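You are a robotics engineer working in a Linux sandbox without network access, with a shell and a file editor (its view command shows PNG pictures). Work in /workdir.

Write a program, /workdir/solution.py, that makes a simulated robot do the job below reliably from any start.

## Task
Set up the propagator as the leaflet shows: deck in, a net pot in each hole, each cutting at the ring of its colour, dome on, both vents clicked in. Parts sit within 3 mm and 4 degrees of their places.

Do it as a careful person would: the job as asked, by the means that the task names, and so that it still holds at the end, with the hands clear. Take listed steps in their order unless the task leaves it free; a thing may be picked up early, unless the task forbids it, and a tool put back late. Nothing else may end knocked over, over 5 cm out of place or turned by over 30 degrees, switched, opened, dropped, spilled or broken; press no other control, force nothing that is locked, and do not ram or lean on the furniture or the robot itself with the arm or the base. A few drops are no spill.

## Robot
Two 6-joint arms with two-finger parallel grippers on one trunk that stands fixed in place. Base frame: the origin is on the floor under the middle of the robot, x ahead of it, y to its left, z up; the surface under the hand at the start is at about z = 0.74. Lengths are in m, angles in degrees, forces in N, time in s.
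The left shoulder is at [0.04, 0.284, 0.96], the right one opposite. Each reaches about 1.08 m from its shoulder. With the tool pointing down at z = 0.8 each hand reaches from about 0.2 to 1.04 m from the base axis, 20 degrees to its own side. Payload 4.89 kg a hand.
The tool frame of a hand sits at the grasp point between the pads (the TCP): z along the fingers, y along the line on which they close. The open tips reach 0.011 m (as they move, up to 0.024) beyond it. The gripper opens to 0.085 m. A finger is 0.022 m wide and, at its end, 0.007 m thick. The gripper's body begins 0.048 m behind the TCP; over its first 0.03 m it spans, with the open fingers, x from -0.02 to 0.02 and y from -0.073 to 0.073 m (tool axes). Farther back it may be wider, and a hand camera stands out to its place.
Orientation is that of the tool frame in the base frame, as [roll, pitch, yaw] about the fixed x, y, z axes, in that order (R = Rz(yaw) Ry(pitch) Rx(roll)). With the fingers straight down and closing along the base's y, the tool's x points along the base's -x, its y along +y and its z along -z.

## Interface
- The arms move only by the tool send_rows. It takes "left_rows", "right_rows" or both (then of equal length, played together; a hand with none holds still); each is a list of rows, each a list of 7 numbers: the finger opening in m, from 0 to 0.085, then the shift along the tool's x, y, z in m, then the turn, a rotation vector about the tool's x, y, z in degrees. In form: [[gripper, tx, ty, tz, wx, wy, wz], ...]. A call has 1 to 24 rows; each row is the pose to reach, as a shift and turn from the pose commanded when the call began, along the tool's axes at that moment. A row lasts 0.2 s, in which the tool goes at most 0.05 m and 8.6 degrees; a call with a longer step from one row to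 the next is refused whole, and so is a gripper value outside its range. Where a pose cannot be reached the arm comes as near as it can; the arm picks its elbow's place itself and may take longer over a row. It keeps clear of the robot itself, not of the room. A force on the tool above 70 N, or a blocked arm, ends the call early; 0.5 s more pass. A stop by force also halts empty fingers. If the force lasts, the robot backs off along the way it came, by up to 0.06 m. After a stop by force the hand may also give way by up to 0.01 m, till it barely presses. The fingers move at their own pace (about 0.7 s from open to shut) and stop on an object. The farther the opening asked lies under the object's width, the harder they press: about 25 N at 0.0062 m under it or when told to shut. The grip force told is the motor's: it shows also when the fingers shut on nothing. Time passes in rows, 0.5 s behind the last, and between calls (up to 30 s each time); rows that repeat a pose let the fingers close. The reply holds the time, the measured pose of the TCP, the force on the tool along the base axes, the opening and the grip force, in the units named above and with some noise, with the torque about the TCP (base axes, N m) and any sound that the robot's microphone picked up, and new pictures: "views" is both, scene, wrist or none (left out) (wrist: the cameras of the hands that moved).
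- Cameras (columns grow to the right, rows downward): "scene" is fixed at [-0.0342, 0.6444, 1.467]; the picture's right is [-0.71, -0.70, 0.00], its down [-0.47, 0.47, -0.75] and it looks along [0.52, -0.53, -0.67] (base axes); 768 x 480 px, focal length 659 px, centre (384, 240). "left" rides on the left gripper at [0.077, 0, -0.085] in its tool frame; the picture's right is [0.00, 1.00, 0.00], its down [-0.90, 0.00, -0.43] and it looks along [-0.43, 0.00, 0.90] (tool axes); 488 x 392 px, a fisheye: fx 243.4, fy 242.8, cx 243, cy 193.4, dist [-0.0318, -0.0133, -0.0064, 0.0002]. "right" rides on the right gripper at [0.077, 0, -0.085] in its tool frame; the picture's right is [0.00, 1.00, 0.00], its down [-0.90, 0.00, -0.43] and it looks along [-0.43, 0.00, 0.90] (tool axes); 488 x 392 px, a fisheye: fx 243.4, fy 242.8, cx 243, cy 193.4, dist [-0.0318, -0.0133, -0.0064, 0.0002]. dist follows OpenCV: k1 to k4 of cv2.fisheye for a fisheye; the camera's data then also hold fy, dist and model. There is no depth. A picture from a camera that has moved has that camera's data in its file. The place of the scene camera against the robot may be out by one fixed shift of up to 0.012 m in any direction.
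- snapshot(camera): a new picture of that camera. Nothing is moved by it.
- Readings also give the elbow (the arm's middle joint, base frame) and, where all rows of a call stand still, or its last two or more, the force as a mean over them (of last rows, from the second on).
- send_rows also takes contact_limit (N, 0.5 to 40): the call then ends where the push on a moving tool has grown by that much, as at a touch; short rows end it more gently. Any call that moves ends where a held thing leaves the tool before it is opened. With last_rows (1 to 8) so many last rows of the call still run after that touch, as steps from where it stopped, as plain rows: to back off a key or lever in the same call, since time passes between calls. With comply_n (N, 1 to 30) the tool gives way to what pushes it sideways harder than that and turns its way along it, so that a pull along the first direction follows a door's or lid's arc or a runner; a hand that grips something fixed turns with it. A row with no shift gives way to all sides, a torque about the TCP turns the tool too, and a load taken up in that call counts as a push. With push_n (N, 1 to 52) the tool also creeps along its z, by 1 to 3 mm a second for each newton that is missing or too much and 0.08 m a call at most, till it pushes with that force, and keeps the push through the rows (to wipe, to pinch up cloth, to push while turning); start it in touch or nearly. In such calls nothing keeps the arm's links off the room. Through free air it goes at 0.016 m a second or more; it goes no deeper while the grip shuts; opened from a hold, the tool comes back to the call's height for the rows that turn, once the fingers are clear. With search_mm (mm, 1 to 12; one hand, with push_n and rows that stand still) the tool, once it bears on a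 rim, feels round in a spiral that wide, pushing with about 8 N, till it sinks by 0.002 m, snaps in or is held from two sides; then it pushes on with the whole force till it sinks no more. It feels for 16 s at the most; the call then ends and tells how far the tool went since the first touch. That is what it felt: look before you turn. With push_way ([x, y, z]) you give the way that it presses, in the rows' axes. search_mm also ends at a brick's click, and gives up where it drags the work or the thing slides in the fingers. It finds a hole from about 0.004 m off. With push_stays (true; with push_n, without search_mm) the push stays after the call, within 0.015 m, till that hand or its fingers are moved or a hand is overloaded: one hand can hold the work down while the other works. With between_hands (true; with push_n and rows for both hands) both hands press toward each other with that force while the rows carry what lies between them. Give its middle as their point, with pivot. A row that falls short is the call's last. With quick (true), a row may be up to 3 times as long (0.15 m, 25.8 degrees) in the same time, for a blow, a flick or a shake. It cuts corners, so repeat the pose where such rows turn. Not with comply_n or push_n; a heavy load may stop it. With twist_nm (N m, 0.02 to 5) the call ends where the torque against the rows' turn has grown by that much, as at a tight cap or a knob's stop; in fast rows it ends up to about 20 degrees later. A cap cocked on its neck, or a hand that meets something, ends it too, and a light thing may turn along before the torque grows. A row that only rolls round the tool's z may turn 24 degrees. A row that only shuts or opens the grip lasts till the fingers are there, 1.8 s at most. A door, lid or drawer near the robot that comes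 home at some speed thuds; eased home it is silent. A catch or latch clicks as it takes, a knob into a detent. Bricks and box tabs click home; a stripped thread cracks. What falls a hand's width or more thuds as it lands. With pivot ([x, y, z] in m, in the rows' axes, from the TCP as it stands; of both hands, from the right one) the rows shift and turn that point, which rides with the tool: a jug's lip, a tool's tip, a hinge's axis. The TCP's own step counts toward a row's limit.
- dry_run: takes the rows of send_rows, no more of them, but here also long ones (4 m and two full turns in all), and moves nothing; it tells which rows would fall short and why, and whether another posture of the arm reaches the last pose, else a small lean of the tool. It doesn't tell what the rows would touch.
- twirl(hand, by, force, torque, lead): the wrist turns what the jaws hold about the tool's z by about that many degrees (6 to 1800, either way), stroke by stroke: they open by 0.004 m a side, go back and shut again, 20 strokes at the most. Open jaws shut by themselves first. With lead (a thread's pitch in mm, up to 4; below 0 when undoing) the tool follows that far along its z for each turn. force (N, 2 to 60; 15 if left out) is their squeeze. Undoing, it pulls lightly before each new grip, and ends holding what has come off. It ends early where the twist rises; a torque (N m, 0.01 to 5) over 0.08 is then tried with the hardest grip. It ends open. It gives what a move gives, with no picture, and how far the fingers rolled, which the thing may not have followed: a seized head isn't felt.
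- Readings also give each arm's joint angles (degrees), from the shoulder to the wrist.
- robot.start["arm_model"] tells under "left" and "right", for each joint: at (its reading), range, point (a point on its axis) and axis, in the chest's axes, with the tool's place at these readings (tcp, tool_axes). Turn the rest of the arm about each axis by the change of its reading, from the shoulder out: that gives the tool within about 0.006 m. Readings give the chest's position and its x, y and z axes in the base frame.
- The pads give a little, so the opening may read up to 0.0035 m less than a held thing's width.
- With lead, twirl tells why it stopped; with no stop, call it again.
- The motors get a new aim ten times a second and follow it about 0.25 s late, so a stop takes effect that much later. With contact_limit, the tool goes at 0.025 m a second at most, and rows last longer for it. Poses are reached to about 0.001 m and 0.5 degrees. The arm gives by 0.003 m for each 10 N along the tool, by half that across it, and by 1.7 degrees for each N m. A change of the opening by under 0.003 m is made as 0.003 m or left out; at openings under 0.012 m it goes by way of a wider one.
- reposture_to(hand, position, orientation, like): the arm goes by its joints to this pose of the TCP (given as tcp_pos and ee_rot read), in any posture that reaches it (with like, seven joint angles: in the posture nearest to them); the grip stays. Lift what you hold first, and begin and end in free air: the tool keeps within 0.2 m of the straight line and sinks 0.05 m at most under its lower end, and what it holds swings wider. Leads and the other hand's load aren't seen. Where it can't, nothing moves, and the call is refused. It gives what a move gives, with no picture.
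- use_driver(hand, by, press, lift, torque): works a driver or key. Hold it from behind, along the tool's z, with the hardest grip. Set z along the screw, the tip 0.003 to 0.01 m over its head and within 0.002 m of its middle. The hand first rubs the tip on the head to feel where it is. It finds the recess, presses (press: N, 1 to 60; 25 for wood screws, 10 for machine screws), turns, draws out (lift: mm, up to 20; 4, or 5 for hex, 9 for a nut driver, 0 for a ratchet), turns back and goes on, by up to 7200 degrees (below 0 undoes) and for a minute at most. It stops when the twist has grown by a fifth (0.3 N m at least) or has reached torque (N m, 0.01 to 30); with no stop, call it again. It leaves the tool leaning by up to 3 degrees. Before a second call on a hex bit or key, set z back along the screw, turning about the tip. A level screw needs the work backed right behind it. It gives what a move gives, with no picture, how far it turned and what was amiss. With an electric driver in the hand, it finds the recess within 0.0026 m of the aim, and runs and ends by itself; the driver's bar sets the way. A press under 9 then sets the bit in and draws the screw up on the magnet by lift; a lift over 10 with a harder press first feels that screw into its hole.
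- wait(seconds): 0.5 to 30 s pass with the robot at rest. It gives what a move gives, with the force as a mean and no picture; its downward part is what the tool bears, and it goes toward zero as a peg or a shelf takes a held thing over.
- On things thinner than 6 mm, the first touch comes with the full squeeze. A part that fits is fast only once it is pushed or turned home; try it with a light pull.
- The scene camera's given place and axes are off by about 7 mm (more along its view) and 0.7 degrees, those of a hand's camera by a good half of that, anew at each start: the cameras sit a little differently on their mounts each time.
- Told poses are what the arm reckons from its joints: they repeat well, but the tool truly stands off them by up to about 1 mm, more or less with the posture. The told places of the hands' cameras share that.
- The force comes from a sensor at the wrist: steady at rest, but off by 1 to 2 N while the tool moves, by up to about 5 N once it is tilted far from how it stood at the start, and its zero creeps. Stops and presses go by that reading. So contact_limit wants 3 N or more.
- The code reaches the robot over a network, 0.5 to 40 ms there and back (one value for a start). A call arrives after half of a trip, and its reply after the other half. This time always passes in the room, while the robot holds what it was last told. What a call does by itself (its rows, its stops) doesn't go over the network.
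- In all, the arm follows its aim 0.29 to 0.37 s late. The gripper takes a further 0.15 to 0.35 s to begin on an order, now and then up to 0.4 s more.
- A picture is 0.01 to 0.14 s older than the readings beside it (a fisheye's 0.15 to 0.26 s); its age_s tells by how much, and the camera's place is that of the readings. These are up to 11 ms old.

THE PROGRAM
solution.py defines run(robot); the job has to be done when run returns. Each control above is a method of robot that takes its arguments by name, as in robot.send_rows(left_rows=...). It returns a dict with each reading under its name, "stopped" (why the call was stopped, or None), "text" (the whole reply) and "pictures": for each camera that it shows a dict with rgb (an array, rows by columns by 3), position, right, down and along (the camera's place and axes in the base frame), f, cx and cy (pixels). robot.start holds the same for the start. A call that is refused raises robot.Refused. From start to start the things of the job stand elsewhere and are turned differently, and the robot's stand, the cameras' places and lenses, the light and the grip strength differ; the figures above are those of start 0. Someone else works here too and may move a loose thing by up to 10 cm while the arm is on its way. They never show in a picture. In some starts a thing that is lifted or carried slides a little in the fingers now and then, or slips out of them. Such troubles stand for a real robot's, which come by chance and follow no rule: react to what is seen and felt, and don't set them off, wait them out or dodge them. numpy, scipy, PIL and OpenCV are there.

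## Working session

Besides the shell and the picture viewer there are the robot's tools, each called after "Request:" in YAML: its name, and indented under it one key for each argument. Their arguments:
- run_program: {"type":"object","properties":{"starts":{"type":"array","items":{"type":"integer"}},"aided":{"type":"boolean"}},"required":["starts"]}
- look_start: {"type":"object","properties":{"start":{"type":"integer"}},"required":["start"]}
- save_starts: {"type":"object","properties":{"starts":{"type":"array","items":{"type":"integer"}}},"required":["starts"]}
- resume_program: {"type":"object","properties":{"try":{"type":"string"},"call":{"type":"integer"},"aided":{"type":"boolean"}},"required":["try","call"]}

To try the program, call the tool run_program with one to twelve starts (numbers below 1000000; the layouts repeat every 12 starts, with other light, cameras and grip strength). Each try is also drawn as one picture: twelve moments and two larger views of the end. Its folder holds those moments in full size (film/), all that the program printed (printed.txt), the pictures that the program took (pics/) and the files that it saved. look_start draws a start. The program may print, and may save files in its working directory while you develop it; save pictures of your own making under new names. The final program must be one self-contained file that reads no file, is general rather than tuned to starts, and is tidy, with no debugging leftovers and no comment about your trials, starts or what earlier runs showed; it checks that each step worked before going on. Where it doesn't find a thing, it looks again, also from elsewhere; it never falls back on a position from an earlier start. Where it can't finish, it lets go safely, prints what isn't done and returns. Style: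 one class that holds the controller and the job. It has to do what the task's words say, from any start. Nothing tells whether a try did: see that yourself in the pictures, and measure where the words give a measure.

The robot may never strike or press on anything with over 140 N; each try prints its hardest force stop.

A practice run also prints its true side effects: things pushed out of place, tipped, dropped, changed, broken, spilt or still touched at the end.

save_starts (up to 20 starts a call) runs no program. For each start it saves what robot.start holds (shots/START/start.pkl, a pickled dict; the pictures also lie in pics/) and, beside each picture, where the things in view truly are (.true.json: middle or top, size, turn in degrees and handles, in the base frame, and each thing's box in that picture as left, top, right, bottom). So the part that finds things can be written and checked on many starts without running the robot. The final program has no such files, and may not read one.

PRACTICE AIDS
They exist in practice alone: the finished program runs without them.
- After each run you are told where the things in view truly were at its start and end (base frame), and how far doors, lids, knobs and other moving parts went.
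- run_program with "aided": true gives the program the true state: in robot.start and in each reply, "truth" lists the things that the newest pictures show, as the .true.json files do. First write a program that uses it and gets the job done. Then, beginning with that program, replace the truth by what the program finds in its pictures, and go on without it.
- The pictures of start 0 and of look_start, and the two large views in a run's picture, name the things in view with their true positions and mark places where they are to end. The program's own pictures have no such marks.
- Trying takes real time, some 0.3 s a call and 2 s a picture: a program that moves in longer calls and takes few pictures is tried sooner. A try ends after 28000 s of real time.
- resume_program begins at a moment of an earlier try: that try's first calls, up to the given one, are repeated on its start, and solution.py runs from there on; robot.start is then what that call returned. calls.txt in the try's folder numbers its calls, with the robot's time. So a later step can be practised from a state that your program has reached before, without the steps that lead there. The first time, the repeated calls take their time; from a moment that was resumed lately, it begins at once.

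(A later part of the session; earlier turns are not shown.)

```bash
cd /workdir/dev; wc -l p1_geom.py p2a_parts.py p2b_sight.py p3_job.py harness.py sabotage.py; cat p3_job.py | sed -n 1,420p
```

```text
   75 p1_geom.py
  179 p2a_parts.py
  280 p2b_sight.py
  841 p3_job.py
   77 harness.py
   30 sabotage.py
 1482 total


# ---------------------------------------------------------------- the robot

OPEN = 0.085
TRIES = 10                                 # for each step
SURE = 0.7                                 # a part that is seen less plainly than this gets a closer look
FLAT = 1.7                                 # a big part that leans more than this rests on something
BEAM = (0.19, 0.83)                        # the hands keep out of the robot's own beam: ahead of it or above it
SIDES = {"left": 1, "right": -1}
OTHER = {"left": "right", "right": "left"}


class Trouble(Exception):
    """A step went wrong; it may be tried again."""


class Propagator:
    """The controller and the job."""

    def __init__(self, robot):
        self.robot, self.reading = robot, robot.start
        self.hand = None                   # the working hand; the other one waits aside
        self.opening = {hand: OPEN for hand in SIDES}
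        self.offset, self.tint = {}, {}    # of each camera
        self.board = 0.745                 # the height of the board, until it is measured
        self.centre = np.array([0.6, 0.0])  # of the work: where the base was first seen
        self.big = {}                      # base, deck and dome
        self.assembled = {"base"}          # those of them that are in their places
        self.loose = []                    # small parts that are not in their places
        self.seated = {}                   # the others by kind and hole, in the frame of deck or dome
        self.surveys = {}                  # the views of each side, while they are up to date
        self.searches = []                 # where else to look for a part that is missing
        self.held = None                   # the part in the hand, in the tool's frame
        self.taken = None                  # that part where it is to be put back
        self.homes = {}                    # where deck and dome last stood on the board
        self.dropped = None                # which of them has fallen and not been found again
        self.blocked = []                  # tool poses at which a grasp has failed
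        self.heard = ""                    # the sounds since this was last cleared
        self.checked = False               # whether the finished work has been looked over

    # ------------------------------------------------------------ moving

    def pose(self):
        return (np.array(self.reading[self.hand + "_tcp_pos"], float),
                Rotation.from_euler("xyz", self.reading[self.hand + "_ee_rot"], degrees=True).as_matrix())

    def width(self):
        return self.reading[self.hand + "_gripper_width"]

    def links(self, model, joints):
        """Points on the joints' axes, those axes, and the tool's pose, at these joint angles."""
        R, shift = np.eye(3), np.array(self.reading["chest position"], float)
        points, axes = [], []
        for angle, zero, point, axis in zip(joints, model["at"], model["point"], model["axis"]):
            points.append(R @ point + shift)
            axes.append(R @ axis)
            R = R @ about(np.radians(angle - zero) * np.array(axis))
            shift = points[-1] - R @ point
        return np.array(points), np.array(axes), R @ model["tcp"] + shift, R @ np.array(model["tool_axes"]).T

    def reaches(self, p, R, hand=None):
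        """Whether the arm gets to a tool pose inside its joints' ranges, with its wrist above the parts."""
        model = self.robot.start["arm_model"][hand or self.hand]
        joints, (low, high) = np.array(model["at"], float), np.array(model["range"], float).T
        yaw, tilt, roll = angles(R @ DOWN)
        for share in (0.25, 0.5, 0.75) + (1.0,) * 12:
            points, axes, at, facing = self.links(model, joints)
            goal = turn(yaw * share, tilt * share, roll) @ DOWN
            error = np.r_[p - at, 0.3 * cv2.Rodrigues(goal @ facing.T)[0].ravel()]
            if share == 1.0 and np.linalg.norm(error) < 0.001:
                inside = (low == high) | ((joints > low + 22) & (joints < high - 3))
                return inside.all() and 35 < joints[5] < 145 and points[3:6, 2].min() > self.board + 0.19
            J = np.hstack([np.cross(axes, at - points), 0.3 * axes]).T
            step = np.degrees(J.T @ np.linalg.solve(J @ J.T + 1e-4 * np.eye(6), error))
            joints += step * min(1.0, 45 / (np.abs(step).max() + 1e-9))
        return False

    def send(self, rows, **options):
        self.reading = self.robot.send_rows(**{self.hand + "_rows": np.asarray(rows, float).tolist()}, **options)
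        self.heard += str(self.reading.get("heard") or "")
        return self.reading["stopped"]

    def move(self, p, R=None, step=0.04, **options):
        """Goes straight to a pose, never turning the wrist through its end; tells why it stopped, if it did."""
        R = self.pose()[1] if R is None else R
        while True:
            here, facing = self.pose()
            first, last = angles(facing @ DOWN), angles(R @ DOWN)
            count = int(max(np.linalg.norm(p - here) / step, np.linalg.norm(last - first) / 7.5)) + 1
            shares = np.arange(1, count + 1) / count
            turns = [facing.T @ turn(*(first + (last - first) * share)) @ DOWN for share in shares]
            rows = np.c_[np.full(count, self.opening[self.hand]), np.outer(shares, (p - here) @ facing),
                         Rotation.from_matrix(turns).as_rotvec(degrees=True)]
            if count <= 24:
                return self.send(rows, **options)
            stopped = self.send(rows[:20], **options)
            if stopped or np.linalg.norm(self.pose()[0] - here - (p - here) * shares[19]) > 0.02:
                return stopped or "a pose is out of reach"

    def go(self, p, R=None, **options):
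        """A move that has to arrive."""
        stopped = self.move(p, R, **options)
        if not stopped and np.linalg.norm(self.pose()[0] - p) > 0.004:  # it began against a load
            stopped = self.move(p, R, **options)
        if stopped or np.linalg.norm(self.pose()[0] - p) > 0.008:
            raise Trouble(stopped or "a pose is out of reach")

    def lower(self, p, R, slack=0.002):
        """Comes down to a pose, slowly at the end; tells whether it got there before it touched anything."""
        if self.pose()[0][2] < p[2] + 0.025 or not self.move(p + 0.016 * UP, R, contact_limit=4):
            self.move(p, R, step=0.002, contact_limit=4)
        return self.pose()[0][2] < p[2] + slack

    def grip(self, opening):
        self.opening[self.hand] = opening
        self.send([[opening, 0, 0, 0, 0, 0, 0]])

    def things(self, but=None):
        """Every part whose place is known."""
        seated = [outer(part, self.big[HOLDERS[kind]].p, self.big[HOLDERS[kind]].R)
                  for (kind, _), part in self.seated.items() if kind != "pot" and HOLDERS[kind] in self.big]
        return [part for part in [*self.big.values(), *self.loose, *seated] if part is not but]

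    def headroom(self, p, R):
        """The height of the TCP at which the hand and its load pass over everything on the way to a pose."""
        here, facing = self.pose()
        body = hand_corners(self.opening[self.hand]).reshape(-1, 3)
        body = np.vstack([body, skin(self.held)]) if self.held else body
        first, last = angles(facing @ DOWN), angles(R @ DOWN)
        body = np.vstack([body @ (turn(*(first + (last - first) * share)) @ DOWN).T for share in (0, 0.5, 1)])
        points, way = np.vstack([skin(*self.things()), np.r_[here[:2], self.board]]), (p - here)[:2]
        share = np.clip((points - here)[:, :2] @ way / (way @ way + 1e-9), 0, 1)
        beside = np.linalg.norm((points - here)[:, :2] - np.outer(share, way), axis=1)
        order = np.argsort(beside)
        tops = np.interp(np.hypot(body[:, 0], body[:, 1]) + 0.025, beside[order], np.maximum.accumulate(points[order, 2]))
        least = 0.23 if self.dropped else 0.125 if not self.held else 0.065 if self.hand in self.surveys else 0.11
        return float((np.maximum(tops, self.board + least) - body[:, 2]).max() + 0.015)

    def travel(self, p, R):
        """Goes up and across to above a pose, or to it if it is high enough."""
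        (here, facing), height = self.pose(), self.headroom(p, R)
        if here[2] < height - 0.004:
            self.go(np.r_[here[:2], height], facing)
        self.go(np.r_[p[:2], max(p[2], height)], R)

    def park(self):
        self.opening[self.hand] = OPEN
        self.travel(np.array([0.45, 0.5 * SIDES[self.hand], self.board + 0.33]), tool(0))

    def use(self, hand):
        """Makes a hand the working one; calibrates its camera the first time."""
        if hand != self.hand:
            self.hand = OTHER[hand]
            self.park()
            self.hand = hand
        if hand not in self.offset:
            self.calibrate()

    def use_for(self, p):
        """Takes a hand that reaches a place: the one of that side, unless the working one is near enough."""
        hands = [self.hand, OTHER[self.hand]][::-1 if (p[1] - self.centre[1]) * SIDES[self.hand] < -0.13 else 1]
        self.use(next((hand for hand in hands if self.reaches(p + 0.03 * UP, tool(0), hand)), hands[0]))

    # ------------------------------------------------------------ looking

    def picture(self, load=False):
        """A view from where the hand is, once it is at rest. It leaves out the fingers and, unless wanted, their load."""
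        self.send([[self.opening[self.hand], 0, 0, 0, 0, 0, 0]], views="wrist")
        view, (p, R) = new_view(self.reading["pictures"][self.hand]), self.pose()
        mount(view, self.offset.get(self.hand, np.zeros(6)))
        for box in hand_corners(self.width())[:16]:
            hide(view, box @ R.T + p)
        if self.hand not in self.tint:
            self.tint[self.hand] = board_tint(view, patch(*np.array(
                [(0.42, -0.4, 0), (0.66, -0.4, 0), (0.66, 0.4, 0), (0.42, 0.4, 0)]) + self.board * UP, count=50))
        balance(view, self.tint[self.hand])
        if self.held and not load:
            self.hide_load(view)
        return view

    def hide_load(self, view):
        part = outer(self.held, *self.pose())
        hide(view, placed(part, SHAPES["dome"].pieces[0][1]) if part.kind == "dome" else skin(part), 2)

    def look(self, target, distance, yaw=0.0, tilt=15.0):
        """A view of a point, in a list; the list is empty where the arm can't get to take one."""
        start, R0 = self.robot.start, Rotation.from_euler("xyz", self.robot.start[self.hand + "_ee_rot"], degrees=True)
        camera = start["pictures"][self.hand]
        aim = R0.inv().apply(np.array(camera["position"]) + distance * np.array(camera["along"])
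                             - start[self.hand + "_tcp_pos"])
        for share in (1.0, 0.7, 0.4, 0.0):
            R = tool(yaw * share, tilt * share)
            if self.reaches(target - R @ aim, R):
                self.opening[self.hand] = self.opening[self.hand] if self.held else OPEN
                self.travel(target - R @ aim, R)
                return [self.picture()]
        return []

    def overview(self, x=0.56, y=0.15):
        return self.look(np.array([x, y * SIDES[self.hand], self.board]), 0.43, 0, 15)

    def spot(self, views, kind, near=None, askew=False):
        """The best place of a big part in these views: on the board, in the base or, if wanted, askew; or None."""
        area = ((0.25, -0.7), (0.9, 0.7)) if near is None else (near[:2] - 0.2, near[:2] + 0.2)
        guesses = [altered(guess, sunk=0.012 if kind == "dome" and rise else -1) for rise in {0.0, SEATS[kind]}
                   for guess in search(views, kind, area, self.board + rise, 0.5)[:3]]
        if kind == "base":                 # a deck in it hides its green floor
            guesses += [altered(guess, kind=kind, p=guess.p - SEATS["deck"] * UP)
                        for guess in search(views, "deck", area, self.board + SEATS["deck"], 0.5)[:1]]
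        if kind == "dome":                 # the base is as green as the handle, but lower
            guesses = [guess for guess in guesses if guess.p[2] > self.board or apart(guess.p, self.big["base"].p) > 0.1]
        if kind in self.big:
            guesses.append(self.big[kind])
        fits = [fit(views, guess, (0.02, 0.02, 0.01 if len(views) > 1 else 0.003), (1, 1, 10) if kind == "base" else (4, 4, 10),
                    reaches=(12, 10, 7, 5, 3, 2, 2)) for guess in guesses]
        if askew and all(part.share < 0.65 for part in fits):
            fits += leaning(views, kind, area, self.board)
        return max((part for part in fits if part.share > 0.3), key=lambda part: part.share, default=None)

    def locate(self, kind):
        """Measures a big part from two sides, where it was last seen or wherever it now is."""
        found, askew = self.big.get(kind), kind != "base"
        for place in (None, (0.56, 0.15), (0.5, 0.38), (0.66, -0.05), (0.42, 0.1), (0.56, -0.25)):
            if place:
                views = self.overview(*place)
                found = self.spot(views, kind, None, askew) if views else None
            for _ in range(2):
                if found:
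                    if not self.held:
                        self.use_for(found.p)
                    target = placed(found, SHAPES[kind].middle * UP)
                    distance = 0.2 if kind == "dome" else 0.25
                    views = self.look(target, distance, 0, 10) + self.look(target, distance, -80 * SIDES[self.hand], 15)
                    found = self.spot(views, kind, target, askew) if len(views) > 1 else None
                    if found and found.share > 0.5 and apart(placed(found, SHAPES[kind].middle * UP), target) < 0.04:
                        self.dropped = None if kind == self.dropped else self.dropped
                        return self.note(self.levelled(views, found))
        raise Trouble(f"the {kind} is not to be seen")

    def levelled(self, views, part):
        """A big part that stands about flat on the board or in the base, measured anew as standing just so."""
        for rise in (0.0, SEATS[part.kind]):
            if lean(part.R) < FLAT and abs(part.p[2] - self.board - rise) < 0.004:
                yaw, swing = angles(part.R)[0], 2.0
                if rise and abs(off := wrap(yaw - angles(self.big["base"].R)[0], 180)) < 2.5:
                    yaw, swing = yaw - off, 0.25
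                part = altered(part, p=np.r_[part.p[:2], self.board + rise], R=turn(yaw))
                return fit(views, part, (0.003, 0.003, 0.0001), (0.02, 0.02, swing), reaches=(4, 3, 2, 2))
        return part

    def note(self, part):
        """Keeps a big part's new place. What is assembled with it has moved with it."""
        old = self.big.get(part.kind)
        if part.kind != "deck" and old and old.R[:, 0] @ part.R[:, 0] < 0:
            part.R = part.R @ turn(180)
        if part.kind in self.assembled and old and apart(old.p, part.p) > 0.005 and abs(old.p[2] - part.p[2]) < 0.004:
            self.big.update({kind: outer(inner(self.big[kind], old.p, old.R), part.p, part.R) for kind in self.assembled})
        self.big[part.kind] = part
        return part

    def in_base(self, kind, leeway=1.0):
        """Whether the deck or the dome was last seen in its place."""
        part = inner(self.big[kind], self.big["base"].p, self.big["base"].R)
        off = apart(part.p, [0, 0]) / 0.006, (part.p[2] - SEATS[kind]) / 0.004, wrap(angles(part.R)[0], 180) / 4, lean(part.R) / FLAT
        return np.abs(off).max() < leeway

    def calibrate(self):
        """Finds how the camera sits on the hand, and the board's height, from the deck's rings seen from five sides."""
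        for place in ((0.56, 0.15), (0.5, 0.35), (0.64, 0.0), (0.45, -0.1)):
            views = self.overview(*place)
            deck = self.spot(views, "deck") if views else None
            if deck:
                side, offset = SIDES[self.hand], np.zeros(6)
                views = [view for yaw, tilt, distance in ((80, 25, 0.26), (40, -15, 0.28), (0, 15, 0.3), (-40, 30, 0.26),
                                                          (-100, 0, 0.26))
                         for view in self.look(deck.p, distance, yaw * side, tilt)]
                deck = fit(views, deck, 0.02, (2, 2, 10), reaches=(9, 8, 6, 4, 3, 2, 2), offset=offset) if views else deck
                if len(views) > 3 and deck.share > 0.7:
                    if not self.offset:
                        self.board = deck.p[2] - SEATS["deck"] * (deck.p[2] > self.board + SEATS["deck"] / 2)
                    self.offset[self.hand] = offset
                    return self.note(deck)
        raise Trouble("the deck is not to be seen")

    def survey(self, hand, wide=False):
        """Finds the loose parts on the bench, on one hand's side."""
        self.use(hand)
        side = SIDES[hand]
        stops = [(-0.15, 0.0), (0.0, 0.13), (-0.15, 0.17), (-0.15, 0.33), (0.0, 0.32), (-0.08, 0.47)]
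        if wide:
            stops = [(0.03, 0.0), (-0.2, -0.04), (-0.08, 0.1), (-0.24, 0.14), (0.06, 0.22), (-0.1, 0.27), (-0.24, 0.34),
                     (0.04, 0.45), (-0.16, 0.5), (-0.05, 0.6)]
        views = [view for x, y in stops
                 for view in self.look(np.r_[self.centre + [x, side * y], self.board], 0.3, 0, 12 if x < -0.1 else 22)]
        low, high = sorted(self.centre[1] + side * np.array([-0.2, 0.75]))
        found = []
        for kind in sorted({kind for kind, index in PLACES if (kind, index) not in self.seated}):
            for guess in search(views, kind, ((0.22, low), (self.centre[0] + 0.25, high)), self.board, 0.42):
                part = None if self.covers("base", guess.p) else identify(views, guess)
                if part and self.on_bench(part, views) and self.is_new(part, found):
                    found.append(part)
        seen_anew = [part for part in self.loose if not wide and 0 < side * (part.p[1] - self.centre[1]) + 0.03]
        self.loose = found + [part for part in self.loose if all(part is not other for other in seen_anew)
                              and self.is_new(part, found)]
        self.surveys[hand] = views
        if "dome" not in self.assembled:
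            dome = self.spot(views, "dome")
            if dome and dome.share > 0.5 and apart(dome.p, self.big.get("dome", self.big["base"]).p) > 0.01:
                self.big["dome"] = dome

    def covers(self, kind, p):
        """Whether a place is within a big part's footprint."""
        return (np.abs((p - self.big[kind].p) @ self.big[kind].R)[:2] < [0.1, 0.07]).all()

    def on_bench(self, part, views):
        """Whether a part that was seen rests on the board or the table. One that stands is set straight."""
        if not -BOARD - 0.007 < skin(part)[:, 2].min() - self.board < 0.008:
            return False
        if lean(part.R) < 10:
            x, y, _ = placed(part, SHAPES[part.kind].middle * UP)
            on_board = part.p[2] > self.board - 0.55 * BOARD or shown(views, "board", circle(0.035, self.board, x, y)).mean() > 0.65
            part.p, part.R = np.array([x, y, self.board - BOARD * (not on_board)]), turn(angles(part.R)[0])
        return True

    def is_new(self, part, others):
        """Whether a part that was seen is none of the others, and none that is seated."""
        middle = SHAPES[part.kind].middle * UP
        known = [(other, 0.022) for other in others] + [(self.seat(kind, index), 0.01) for kind, index in self.seated]
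        return all(other.kind != part.kind or np.linalg.norm(placed(other, middle) - placed(part, middle)) > least
                   for other, least in known)

    def look_round(self, kind):
        """Views of the deck or the dome from three sides."""
        target = placed(self.locate(kind), TOPS[kind] * UP)
        return [view for yaw, tilt in ((-80, 15), (0, 20), (70, 15))
                for view in self.look(target, 0.26, yaw * SIDES[self.hand], tilt)]

    def review(self):
        """Looks into the deck's holes and notes what sits in them; gives the views."""
        views, deck = self.look_round("deck"), self.big["deck"]
        for index, (colour, _) in enumerate(HOLES):
            pot, cutting = self.seat("pot", index), self.seated.pop(("cutting", index), None)
            planted = self.sits("cutting", index, views)
            if planted or self.sits("pot", index, views):
                self.seated["pot", index] = inner(pot, deck.p, deck.R)
            else:
                self.seated.pop(("pot", index), None)
            if planted:
                part = spin_leaves(views, self.seat("cutting", index))
                if cutting or part.colour == colour:
                    self.seated["cutting", index] = cutting or inner(part, deck.p, deck.R)
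                elif self.is_new(part, self.loose):
                    self.loose.append(altered(part, score=1.0))
        return views

    def search_top(self, holder, kind):
        """Finds parts of a kind that have fallen on the deck or the dome."""
        self.use_for(self.big[holder].p)
        views, middle = self.review() if holder == "deck" else self.look_round(holder), self.big[holder].p
        level = middle[2] + TOPS[holder]
        for guess in search(views, kind, (middle[:2] - 0.12, middle[:2] + 0.12), level, 0.42):
            part = identify(views, guess) if self.covers(holder, guess.p) else None
            if part and (holder, kind) == ("deck", "pot") and veils(views, part, placed(self.big["deck"], BARE)) < 0.5:
                continue                   # it is the dark of the holes
            if part and placed(part, SHAPES[kind].middle * UP)[2] > level - 0.003 and self.is_new(part, self.loose):
                self.loose.append(altered(part, score=1.0))

    def seat(self, kind, index):
        """A small part as it is to sit in a hole of the deck or the dome."""
        hole = VENT_HOLES[index] if kind == "vent" else HOLES[index][1]
        return Record(kind=kind, p=placed(self.big[HOLDERS[kind]], hole - SUNK[kind] * UP), R=np.eye(3), sunk=SUNK[kind] - 0.003)

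    def follow(self, kind, view):
        """Brings a big part's place up to date from one more view; tells whether it is still about there."""
        part = fit([view], self.big[kind], (0.004, 0.004, 0.0003), (0.05, 0.05, 0.3 if kind == "dome" else 3))
        if part.share < 0.45 or apart(part.p, self.big[kind].p) > 0.008:
            return False
        self.note(part)
        return True

    def sits(self, kind, index, views, least=0.5):
        """Whether a small part is seen to sit in its hole."""
        seat = self.seat(kind, index)
        part = fit(views, seat, (0.002, 0.002, 0.0005 if len(views) < 2 else 0.003), 1.5, reaches=(4, 3, 2, 2))
        if kind == "pot":                  # an empty hole is as dark as a pot, but not out to the flange's edge
            flange, ring = (brightness(views, placed(part, circle(radius, 0.038))) for radius in (0.0205, 0.025))
            part.share *= flange < 0.75 * ring
        return part.share > least and np.linalg.norm(placed(part, seat.sunk * UP) - placed(seat, seat.sunk * UP)) < 0.0035

    # ------------------------------------------------------------ planning

    def room(self, p, R, openings, points):
        """The least gap round the hand on its way down to a pose, up to 12 mm; -1 if it may not be there at all."""
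        corners = hand_corners(openings[0])[4:].reshape(-1, 3) @ R.T + p
        floor = np.where(corners[:, 0] < BEAM[0], BEAM[1], self.board + 0.008)
        behind = corners[np.abs(corners[:, 1] - self.centre[1]) < 0.25] - [self.centre[0] + 0.13, 0, self.board]
        in_leaflet = lean(R @ DOWN) > 10 and (behind[:, 0] > 0.4 * behind[:, 2]).any()
        if (corners[:, 2] < floor).any() or in_leaflet:
            return -1.0
        local = (np.vstack([points - rise * UP for rise in (0, 0.015, 0.03, 0.05)]) - p) @ R
        local = local[(np.abs(local[:, :2]) < [0.115, 0.09]).all(1) & (local[:, 2] < 0.04)]
        spoilt = any(apart(p, q) < 0.015 and np.trace(R.T @ Q) > 2.85 for q, Q in self.blocked)
        return min([0.012] + [gap(local, hand_bars(opening)) for opening in openings]) - 0.015 * spoilt

    def grasp(self, part, R):
        """The tool pose that takes a part with these tool axes, with the tips above what the part rests on.

        Where tilted pads would hardly reach the part, they take it with their lower corners.
        """
        grip, slope = GRIPS[part.kind], abs(R[2, 0])
        touch = placed(part, grip.z * UP)
        spare = touch[2] - skin(part)[:, 2].min() - 0.0025 - 0.011 * slope
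        shift = 0.007 if spare < 0.002 and slope > 0.1 else 0.0
        depth = min(grip.depth, (spare + shift * slope) / abs(R[2, 2]))
        return touch - R[:, 2] * (tips(grip.width) - depth) + R[:, 0] * shift * np.sign(R[2, 0]), R

    def grasps(self, part, least=-0.012):
        """The tool axes with which a part can be taken, leaving at least that much room; the best come first."""
        grip, spin, tipped = GRIPS[part.kind], angles(part.R)[0], lean(part.R)
```

```bash
cd /workdir/dev; sed -n 420,841p p3_job.py
```

```text
        grip, spin, tipped = GRIPS[part.kind], angles(part.R)[0], lean(part.R)
        points = skin(*self.things(but=part))
        if part.kind in SEATS:
            ways = [(part.R @ turn(half, off) @ DOWN, abs(off) * 2e-4) for half in (0, 180)
                    for off in ((0,) if tipped < 10 else (0, -20, 20))]
        elif tipped < 10 and part.kind == "cutting":                   # the knuckles have to pass the leaves
            ways = [(tool(spin + half + off), abs(off - 5) * 2e-4) for half in (0, 180) for off in range(-23, 34, 7)]
        elif tipped < 10:
            ways = [(tool(yaw, tilt), abs(tilt) * 2e-4) for yaw in range(-100, 101, 10) for tilt in (0, -20, 20)]
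        else:
            heading, best = np.degrees(np.arctan2(part.R[1, 2], part.R[0, 2])), min(tipped, 45)
            ways = [(tool(heading + half + off, -tilt if half else tilt), (best - tilt) * 1e-4 + off * 3e-4) for half in (0, 180)
                    for tilt in np.linspace(0, best, 7) for off in ((0,) if tipped < 150 else (0, 45, 90, 135))]
            points = np.vstack([points, skin(part)]) if part.kind == "cutting" else points
            points = points[np.linalg.norm(points - placed(part, 0.021 * UP), axis=1) > 0.03]
        rated = []
        for R, cost in ways:
            p = self.grasp(part, R)[0]
            room = self.room(p, R, (grip.wide, grip.width), points)
            if room > least and self.reaches(p, R):
                rated.append((3 * min(room, 0.004) + room / 3 - cost - max(abs(angles(R @ DOWN)[0]) - 60, 0) * 4e-5, R))
        return [R for _, R in sorted(rated, key=lambda way: -way[0])]

    def holding(self, held, place, yaw, tipped=0.0):
        """The tool pose that brings a held round part to a place, upright or tipped by so much."""
        axis = DOWN @ held.R[:, 2]
        own = np.degrees(np.arctan2(axis[0], axis[2]))
        R = tool(yaw, min(wrap(tipped - own), wrap(-tipped - own), key=abs))
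        return place - R @ held.p, R

    def free_places(self):
        """Bare places on the board on the working hand's side, the roomiest first."""
        grid = np.array([[*self.centre + [x, y * SIDES[self.hand]], self.board]
                         for x in np.arange(-0.18, 0.05, 0.025) for y in np.arange(0.1, 0.38, 0.025)])
        disc = stack((0.008, 0), (0.018, 0), (0.028, 0), (0.038, 0))
        bare = shown(self.surveys[self.hand], "board", grid[:, None] + disc, 2).mean(1)
        room = np.linalg.norm(grid[:, None, :2] - skin(*self.things())[::3, :2], axis=2).min(1)
        merit = np.minimum(room, 0.12) - 0.5 * (1 - bare)
        return [grid[index] for index in np.argsort(-merit)[:14] if room[index] > 0.04]

    def way_down(self, held, places, tipped):
        """A tool pose that sets a held part down at one of these places, tipped by so much; or None."""
        points, rated, openings = skin(*self.things()), [], (GRIPS[held.kind].wide,)
        for rank, place in enumerate(places):
            for yaw in range(-120, 121, 30):
                p, R = self.holding(held, place, yaw, tipped)
                part = outer(held, p, R)
                p = p + place - np.r_[placed(part, SHAPES[held.kind].middle * UP)[:2], skin(part)[:, 2].min()]
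                room = self.room(p, R, openings, points) if lean(R @ DOWN) < 62 else -1
                if tipped > 45:            # it has to be taken again, from its top
                    again = tool(np.degrees(np.arctan2(part.R[1, 2], part.R[0, 2])), 35)
                    room = min(room, self.room(*self.grasp(outer(held, p, R), again), openings, points))
                rated.append((room - 1e-4 * rank - 1e-5 * abs(yaw) + 0.003 * part.R[0, 2], room, p, R))
        return next(((p, R) for _, room, p, R in sorted(rated, key=lambda way: -way[0])
                     if room > 0.005 and self.reaches(p, R) and self.reaches(p + 0.12 * UP, R)), None)

    def way_in(self, kind, index):
        """The yaw at which the held part goes into its hole, leaving room for the cuttings still to come.

        A vent goes in with the camera over the dome's handle.
        """
        openings, points, yaws = (GRIPS[kind].width + 0.008,), skin(*self.things()), range(-100, 101, 10)
        later = [other for other in range(len(HOLES)) if kind == "cutting" and other != index and (kind, other) not in self.seated]
        plain = inner(self.seat(kind, index), *self.grasp(self.seat(kind, index), DOWN))
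        poses = [[self.holding(plain, self.seat(kind, other).p, yaw) for yaw in yaws] for other in later]
        rooms = [[self.room(*pose, openings, points) for pose in hole] for hole in poses]
        rated = []
        for yaw in yaws:
            p, R = self.holding(self.held, self.seat(kind, index).p, yaw)
            if self.reaches(p, R):
                room, leaves = self.room(p, R, openings, points), skin(outer(self.held, p, R))
                left = [max(min(before, gap((leaves - q) @ Q, hand_bars(openings[0]))) for before, (q, Q) in zip(*hole))
                        for hole in zip(rooms, poses)]
                sees = 0.05 * min(R[:2, 0] @ (self.big["dome"].p - p)[:2], 0.05) if kind == "vent" else 0
                rated.append((min([room, *left]) + 0.3 * room + sees - 1e-5 * abs(yaw), yaw))
        if not rated:
            raise Trouble(f"the hole for the {kind} is out of reach")
        return max(rated)[1]

    # ------------------------------------------------------------ handling

    def pick(self, part, R):
        """Looks at a part once more from just above, takes it with these tool axes and lifts it."""
        grip, big = GRIPS[part.kind], part.kind in SEATS
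        p, R = self.grasp(part, R)
        self.travel(p, R)
        self.opening[self.hand] = grip.wide
        above = skin(part)[:, 2].max() + 0.012 + tips(grip.wide)
        self.go(np.r_[p[:2], min(above, self.pose()[0][2])], R, contact_limit=4)
        seen = fit([self.picture()], part, (0.002, 0.002, 0.0005), (0.1, 0.1, 2) if lean(part.R) < 10 else (2, 2, 3))
        if seen.share < (0.4 if big else 0.5) or apart(seen.p, part.p) > 0.006:
            raise Trouble(f"the {part.kind} is not where it was")
        p, R = self.grasp(seen, seen.R @ part.R.T @ R if big else R)
        self.go(np.r_[p[:2], self.pose()[0][2]], R)
        if not self.lower(p, R, slack=0.002 if lean(part.R) < 20 else 0.007):
            self.blocked.append((p, R))
            raise Trouble(f"the hand is stopped above the {part.kind}")
        self.grip(max(grip.width - 0.009, 0.0))
        if not -0.0045 < self.width() - grip.width < 0.003:
            self.blocked.append((p, R))
            raise Trouble(f"the fingers did not close on the {part.kind}")
        if big and seen.p[2] < self.board + 0.006:
            self.homes[part.kind] = seen
        self.held, self.taken = altered(inner(seen, *self.pose()), sunk=-1), self.homes.get(part.kind, seen)
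        touch = placed(self.held, grip.z * UP) * [1, 0, 1]             # the fingers have centred it
        if big:                                                        # and squared it to their pads
            spin, pitch, _ = angles(DOWN @ self.held.R)
            self.held.R = DOWN @ turn(180 * round(spin / 180), pitch)
        self.held.p = touch - self.held.R @ (grip.z * UP)
        self.loose = [other for other in self.loose if other is not part]
        self.big.pop(part.kind, None)
        self.go(self.pose()[0] + 0.03 * UP, step=0.008)

    def check_hold(self):
        """Measures how the part now sits in the fingers; gives the view, with that part hidden."""
        view, (p, R), kind = self.picture(load=True), self.pose(), self.held.kind
        before = outer(self.held, p, R)
        measure = partial(fit, [view], before, (0.002, 0.0007, 0.004), axes=R, reaches=(9, 7, 5, 3, 2, 2))
        part = measure((0.05, 4, 0.2))
        if kind in HOLDERS:                # a small part has slid or tipped only where that is plain to see
            still = altered(before, share=fit([view], before, 0.0005, 0.05, reaches=(3, 2, 2)).share)
            part = max((still, 0.0), (measure(0.05), 0.17), (part, 0.22), key=lambda pair: pair[0].share - pair[1])[0]
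        if abs(self.width() - GRIPS[kind].width) > 0.005 or part.share < 0.25:
            raise Trouble(f"the {kind} is not in the hand as it was")
        self.held = inner(part, p, R)
        self.hide_load(view)
        return view

    def release(self):
        """Opens a little and rises straight off the part."""
        part, p = outer(self.held, *self.pose()), self.pose()[0]
        self.held = None
        self.grip(GRIPS[part.kind].width + (0.02 if part.kind in ("deck", "dome") else 0.009))
        self.go(p + UP * (skin(part)[:, 2].max() + 0.015 - p[2] + tips(0)), step=0.012)
        return part

    def set_down(self):
        """Sets the held part down on a free place: upright, or lying where the wrist can't bring it upright."""
        for _ in range(3):
            down = next(filter(None, (self.way_down(self.held, self.free_places(), tipped) for tipped in (0, 7, 82))), None)
            if not down:
                break
            self.travel(*down)
            if self.lower(down[0] - 0.001 * UP, down[1], slack=0.008):
                return self.release()
            self.blocked.append(down)
            self.check_hold()
        raise Trouble(f"there is no room to set the {self.held.kind} down")

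    def make_ready(self, part):
        """Stands a part that lies or is hemmed in on a free place, or first moves a neighbour out of the way."""
        places, touch = self.free_places(), placed(part, GRIPS[part.kind].z * UP)
        near = sorted((other for other in self.loose if other is not part and other.score > SURE and apart(other.p, touch) < 0.1),
                      key=lambda other: apart(other.p, touch))
        for chosen, least in [(part, 0.001), *((other, 0.001) for other in near), (part, -0.012)]:
            ways = self.grasps(chosen, least)[:6]
            for R, tipped in [(R, tipped) for tipped in (0, 82) for R in ways]:
                if self.way_down(inner(chosen, *self.grasp(chosen, R)), places, tipped):
                    self.pick(chosen, R)
                    self.travel(*self.pose())
                    self.check_hold()
                    return self.inspect(self.set_down())
        raise Trouble(f"the {part.kind} can't be taken")

    def inspect(self, part):
        """Takes a closer look at where a small part may be on the bench, and keeps what is found there."""
        self.use_for(part.p)
        target = placed(part, SHAPES[part.kind].middle * UP)
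        views = [view for x, y in ((-0.08, 0), (0.03, 0.08), (0.03, -0.08)) for view in self.look(target + [x, y, 0], 0.25, 0, 20)]
        self.loose = [other for other in self.loose if other is not part]
        for guess in search(views, part.kind, (target[:2] - 0.06, target[:2] + 0.06), self.board, 0.42) if views else []:
            found = identify(views, guess)
            if found and found.score > 0.56 and self.on_bench(found, views) and self.is_new(found, self.loose):
                self.loose.append(altered(found, score=1.0))
                return

    def wanted(self, kind, colour):
        """How many holes still want such a part."""
        return sum(place[0] == kind and name == colour and place not in self.seated for place, name in PLACES.items())

    def at_hand(self, kind, colour):
        """The loose parts of a kind. Once all green cuttings are seen, the yellower ones are the lime ones."""
        parts = [part for part in self.loose if part.kind == kind and part.score > SURE]
        greens = [part for part in parts if kind == "cutting" and part.colour != "purple"]
        limes = self.wanted("cutting", "lime")
        if len(greens) == limes + self.wanted("cutting", "marbled"):
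            for rank, part in enumerate(sorted(greens, key=lambda part: -part.yellow)):
                part.colour = "lime" if rank < limes else "marbled"
        return [part for part in parts if part.colour == colour]

    def find(self, kind, colour):
        """The loose part to take next. Where one is missing, it is looked for more closely and in more places."""
        for hand in sorted(SIDES, key=lambda hand: hand != self.hand):
            if hand not in self.surveys:
                self.survey(hand)
        if "dome" not in self.big:         # the hand has to keep clear of it
            self.locate("dome")
        while len(self.at_hand(kind, colour)) < self.wanted(kind, colour):
            doubtful = [part for part in self.loose if part.kind == kind and part.score <= SURE]
            if doubtful:
                self.inspect(max(doubtful, key=lambda part: part.score))
            elif not self.searches:
                break
            elif (place := self.searches.pop(0)) in SIDES:
                self.survey(place, wide=True)
            elif place in self.big and (place == "dome" or "dome" not in self.assembled):
                self.search_top(place, kind)
        parts, base = self.at_hand(kind, colour), self.big["base"]
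        return min(parts, key=lambda part: (not self.covers("base", part.p), lean(part.R) > 20, apart(part.p, base.p)),
                   default=None)

    def put_back(self):
        """Sets down what is in the hand: where it was taken, else on a free place, else on what stops it."""
        R = self.taken.R @ self.held.R.T
        ways = [(self.taken.p - R @ self.held.p, R)]
        if self.held.kind in HOLDERS and self.hand in self.surveys:
            ways += filter(None, [self.way_down(self.held, self.free_places(), 0.0)])
        for p, R in ways:
            self.travel(p, R)
            if self.lower(p - 0.001 * UP, R, slack=0.005):
                break
        return self.release()

    def recover(self):
        """After trouble: empties the hand, lifts it, and forgets what may have changed."""
        if self.held and abs(self.width() - GRIPS[self.held.kind].width) < 0.005:
            part = self.put_back()
        else:
            part = self.held and altered(self.taken, p=np.r_[self.pose()[0][:2], self.board])
            self.dropped = part.kind if part and part.kind in SEATS else self.dropped
            self.held = None
            self.grip(min(self.width() + 0.006, OPEN))
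        if part and part.kind in SEATS:
            self.big[part.kind] = part
        self.surveys, self.searches = {}, ["deck", "dome", *SIDES]
        self.travel(*self.pose())

    # ------------------------------------------------------------ the job

    def begin(self):
        self.use("right")
        self.centre = self.locate("base").p[:2]

    def put_in_base(self, kind):
        """The deck, with its lime rings to the left, or the dome. One that has fallen on something is only put back."""
        part = self.locate(kind)
        if self.hand not in self.surveys:
            self.survey(self.hand)
        raised = part.p[2] > self.board + 0.006
        if raised and not self.in_base(kind, 2.5) and kind in self.homes:
            self.take_towards(part, [self.homes[kind]])
            self.big[kind] = self.put_back()
            return
        if kind == "dome" and not raised and self.review() and len(self.seated) < 2 * len(HOLES):
            raise Trouble("the deck is not planted yet")
        if kind == "deck" or not raised:   # the dome hides the base
            self.locate("base")
        if not self.in_base(kind):
            base = self.big["base"]
            R = base.R @ turn(180 * (base.R[1, 0] < 0))
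            goals = [altered(base, R=R @ turn(half)) for half in ((0,) if kind == "deck" else (0, 180))]
            self.lower_into_base(base.R.T @ self.take_towards(self.big[kind], goals).R)
            self.locate(kind)
        if not self.in_base(kind):
            raise Trouble(f"the {kind} does not sit in the base")
        self.assembled.add(kind)

    def take_towards(self, part, goals):
        """Picks up the deck or the dome so that the wrist can bring it to one of some poses; gives that one."""
        self.use_for(part.p)
        ways = [(R, goal.R @ part.R.T @ R, goal) for R in self.grasps(part)[:4] for goal in goals]
        ways = [way for way in ways if self.reaches(way[2].p + 0.15 * UP, way[1])]
        if not ways:
            raise Trouble(f"the {part.kind} can't be taken")
        R, _, goal = min(ways, key=lambda way: sum(abs(angles(R @ DOWN)[0]) for R in way[:2]) + 9 * lean(way[1] @ DOWN))
        self.pick(part, R)
        return goal

    def lower_into_base(self, facing):
        """Carries the held deck or dome over the base, facing so in the base's frame, and lets it down.

        Where it bears on the rim, it is lifted and tried a little farther from there: an end
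        that bears tips it in the fingers, and a side that bears shows in the torque.
        """
        kind, nudge, away = self.held.kind, np.zeros(3), None

        def goal():
            R = self.big["base"].R @ facing @ self.held.R.T
            return self.big["base"].p + nudge + (SEATS[kind] - 0.001) * UP - R @ self.held.p, R

        for _ in range(5):
            p, R = goal()
            self.travel(p + 0.035 * R[:, 0] * (kind == "dome"), R)     # its clear edge shows against the board
            view = self.check_hold()
            if kind == "dome" and not (self.follow("base", view) or self.follow("deck", view)):
                raise Trouble("the base is not where it was")
            if away is not None:
                tipped = outer(self.held, *self.pose()).R
                nudge += 0.0014 * (unit(tipped[:, 2] * [1, 1, 0]) if lean(tipped) > 1.5 else away)
            p, R = goal()
            self.go(np.r_[p[:2], self.pose()[0][2]], R)
            if self.lower(p, R, slack=0.0037):
                if kind == "deck" and not self.follow("base", self.check_hold()):
                    raise Trouble("the base is not where it was")
                self.big[kind] = altered(self.release(), sunk=0.012 if kind == "dome" else -1)
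                return
            here, torque = self.pose()[0], np.array(self.reading[self.hand + "_torque"])
            if here[2] > p[2] + 0.02:
                break
            self.move(here - 0.0015 * UP, R)
            away = unit(np.cross(self.reading[self.hand + "_torque"] - torque, UP))
        raise Trouble(f"the {kind} does not go into the base")

    def fill(self, kind, index):
        """Puts a pot or a cutting into the deck, or a vent into the dome. One that is hard to take is only made ready."""
        part = self.find(kind, PLACES[kind, index])
        if (kind, index) in self.seated:   # it has fallen into its place
            return
        if not part:
            raise Trouble(f"no loose {kind} is to be seen")
        self.use_for(part.p)
        ways = [R for R in self.grasps(part, -0.002) if lean(R @ DOWN) < lean(part.R) + 1 < 21]
        if not ways:
            return self.make_ready(part)
        self.pick(part, ways[0])
        self.insert(kind, index)

    def insert(self, kind, index):
        holder = HOLDERS[kind]
        for _ in range(2):
            yaw = self.way_in(kind, index)
            self.travel(*self.holding(self.held, self.seat(kind, index).p, yaw))
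            if self.follow(holder, self.check_hold()):
                break
            self.locate(holder)
        seat = self.seat(kind, index)
        p, R = self.holding(self.held, seat.p, yaw)
        surface = seat.p[2] + SUNK[kind] + 0.003 * (kind == "cutting")
        lowest = surface + 0.001 + tips(GRIPS[kind].width) * abs(R[2, 2]) + 0.011 * abs(R[2, 0])
        if kind == "vent" and lowest > p[2] + 0.001:
            raise Trouble("the vent is held too deep to be pushed home")
        p[2] = max(p[2], lowest)
        self.travel(p, R)
        if kind == "vent":
            self.click(p, R)
        elif not self.lower(p, R, slack=0.004):
            raise Trouble(f"the {kind} does not go into its hole")
        part = altered(self.release(), p=seat.p)
        if kind != "vent":
            view = self.picture()
            if not (self.follow(holder, view) and self.sits(kind, index, [view])):
                if not self.sits(kind, index, self.look_round(holder)):
                    raise Trouble(f"the {kind} does not sit in its hole")
        self.seated[kind, index] = inner(part, self.big[holder].p, self.big[holder].R)

    def click(self, p, R):
        """Brings the held vent into its hole, feeling for it if need be, and pushes until it is heard to click."""
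        self.heard = ""
        entered = self.lower(p + 0.001 * UP, R, slack=0.003)
        for force, feel in ((16, not entered), (22, True), (28, False), (0, False)):
            if "snap" in self.heard or "click" in self.heard:
                return
            if feel:
                self.send([[self.opening[self.hand], 0, 0, 0, 0, 0, 0]] * 2, push_n=force, search_mm=5)
            elif force:
                self.move(self.pose()[0] - 0.012 * UP, R, step=0.001, contact_limit=force)
        raise Trouble("the vent does not click")

    def check(self):
        """Looks the finished work over."""
        views = self.look_round("dome")
        if not self.in_base("dome"):
            self.assembled.remove("dome")
            raise Trouble("the dome has left its seat")
        for index in range(len(VENT_HOLES)):
            if not self.sits("vent", index, views, 0.3):
                del self.seated["vent", index]
                raise Trouble("a vent has left its hole")
        self.checked = True

    def to_do(self):
        """The steps that are not done yet, by name, in the leaflet's order."""
        steps = [("the first look", "base" in self.big, self.begin),
                 ("the deck", "deck" in self.assembled, partial(self.put_in_base, "deck"))]
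        steps += [(f"the {kind} for {colour} ring {index % 2 + 1}", (kind, index) in self.seated, partial(self.fill, kind, index))
                  for kind in ("pot", "cutting") for index, (colour, _) in enumerate(HOLES)]
        steps += [("the dome", "dome" in self.assembled, partial(self.put_in_base, "dome"))]
        steps += [(f"vent {index + 1}", ("vent", index) in self.seated, partial(self.fill, "vent", index))
                  for index in range(len(VENT_HOLES))]
        steps += [("the last look", self.checked, self.check)]
        return {name: step for name, done, step in steps if not done}

    def attempt(self, name, step):
        try:
            step()
            return True
        except (Trouble, self.robot.Refused) as trouble:
            print(f"{name}: {trouble}")
            return False

    def run(self):
        tries, self.searches = Counter(), ["deck", "dome", *SIDES]
        while self.to_do() and max(tries.values(), default=0) < TRIES:
            name, step = next(iter(self.to_do().items()))
            tries[name] += 1
            if not self.attempt(name, step):
                while not self.attempt("backing off", self.recover) and tries[name] < TRIES:
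                    tries[name] += 1
        if self.held:
            self.attempt("letting go", self.let_go)
        self.attempt("clearing the hand", self.park)
        print("Not done: " + ", ".join(self.to_do()) if self.to_do() else "The propagator is set up.")

    def let_go(self):
        """The last resort: lowers what is held until it rests on something, and opens."""
        p, R = self.pose()
        self.move(np.r_[p[:2], self.board], R, contact_limit=4)
        self.release()


def run(robot):
    Propagator(robot).run()
```

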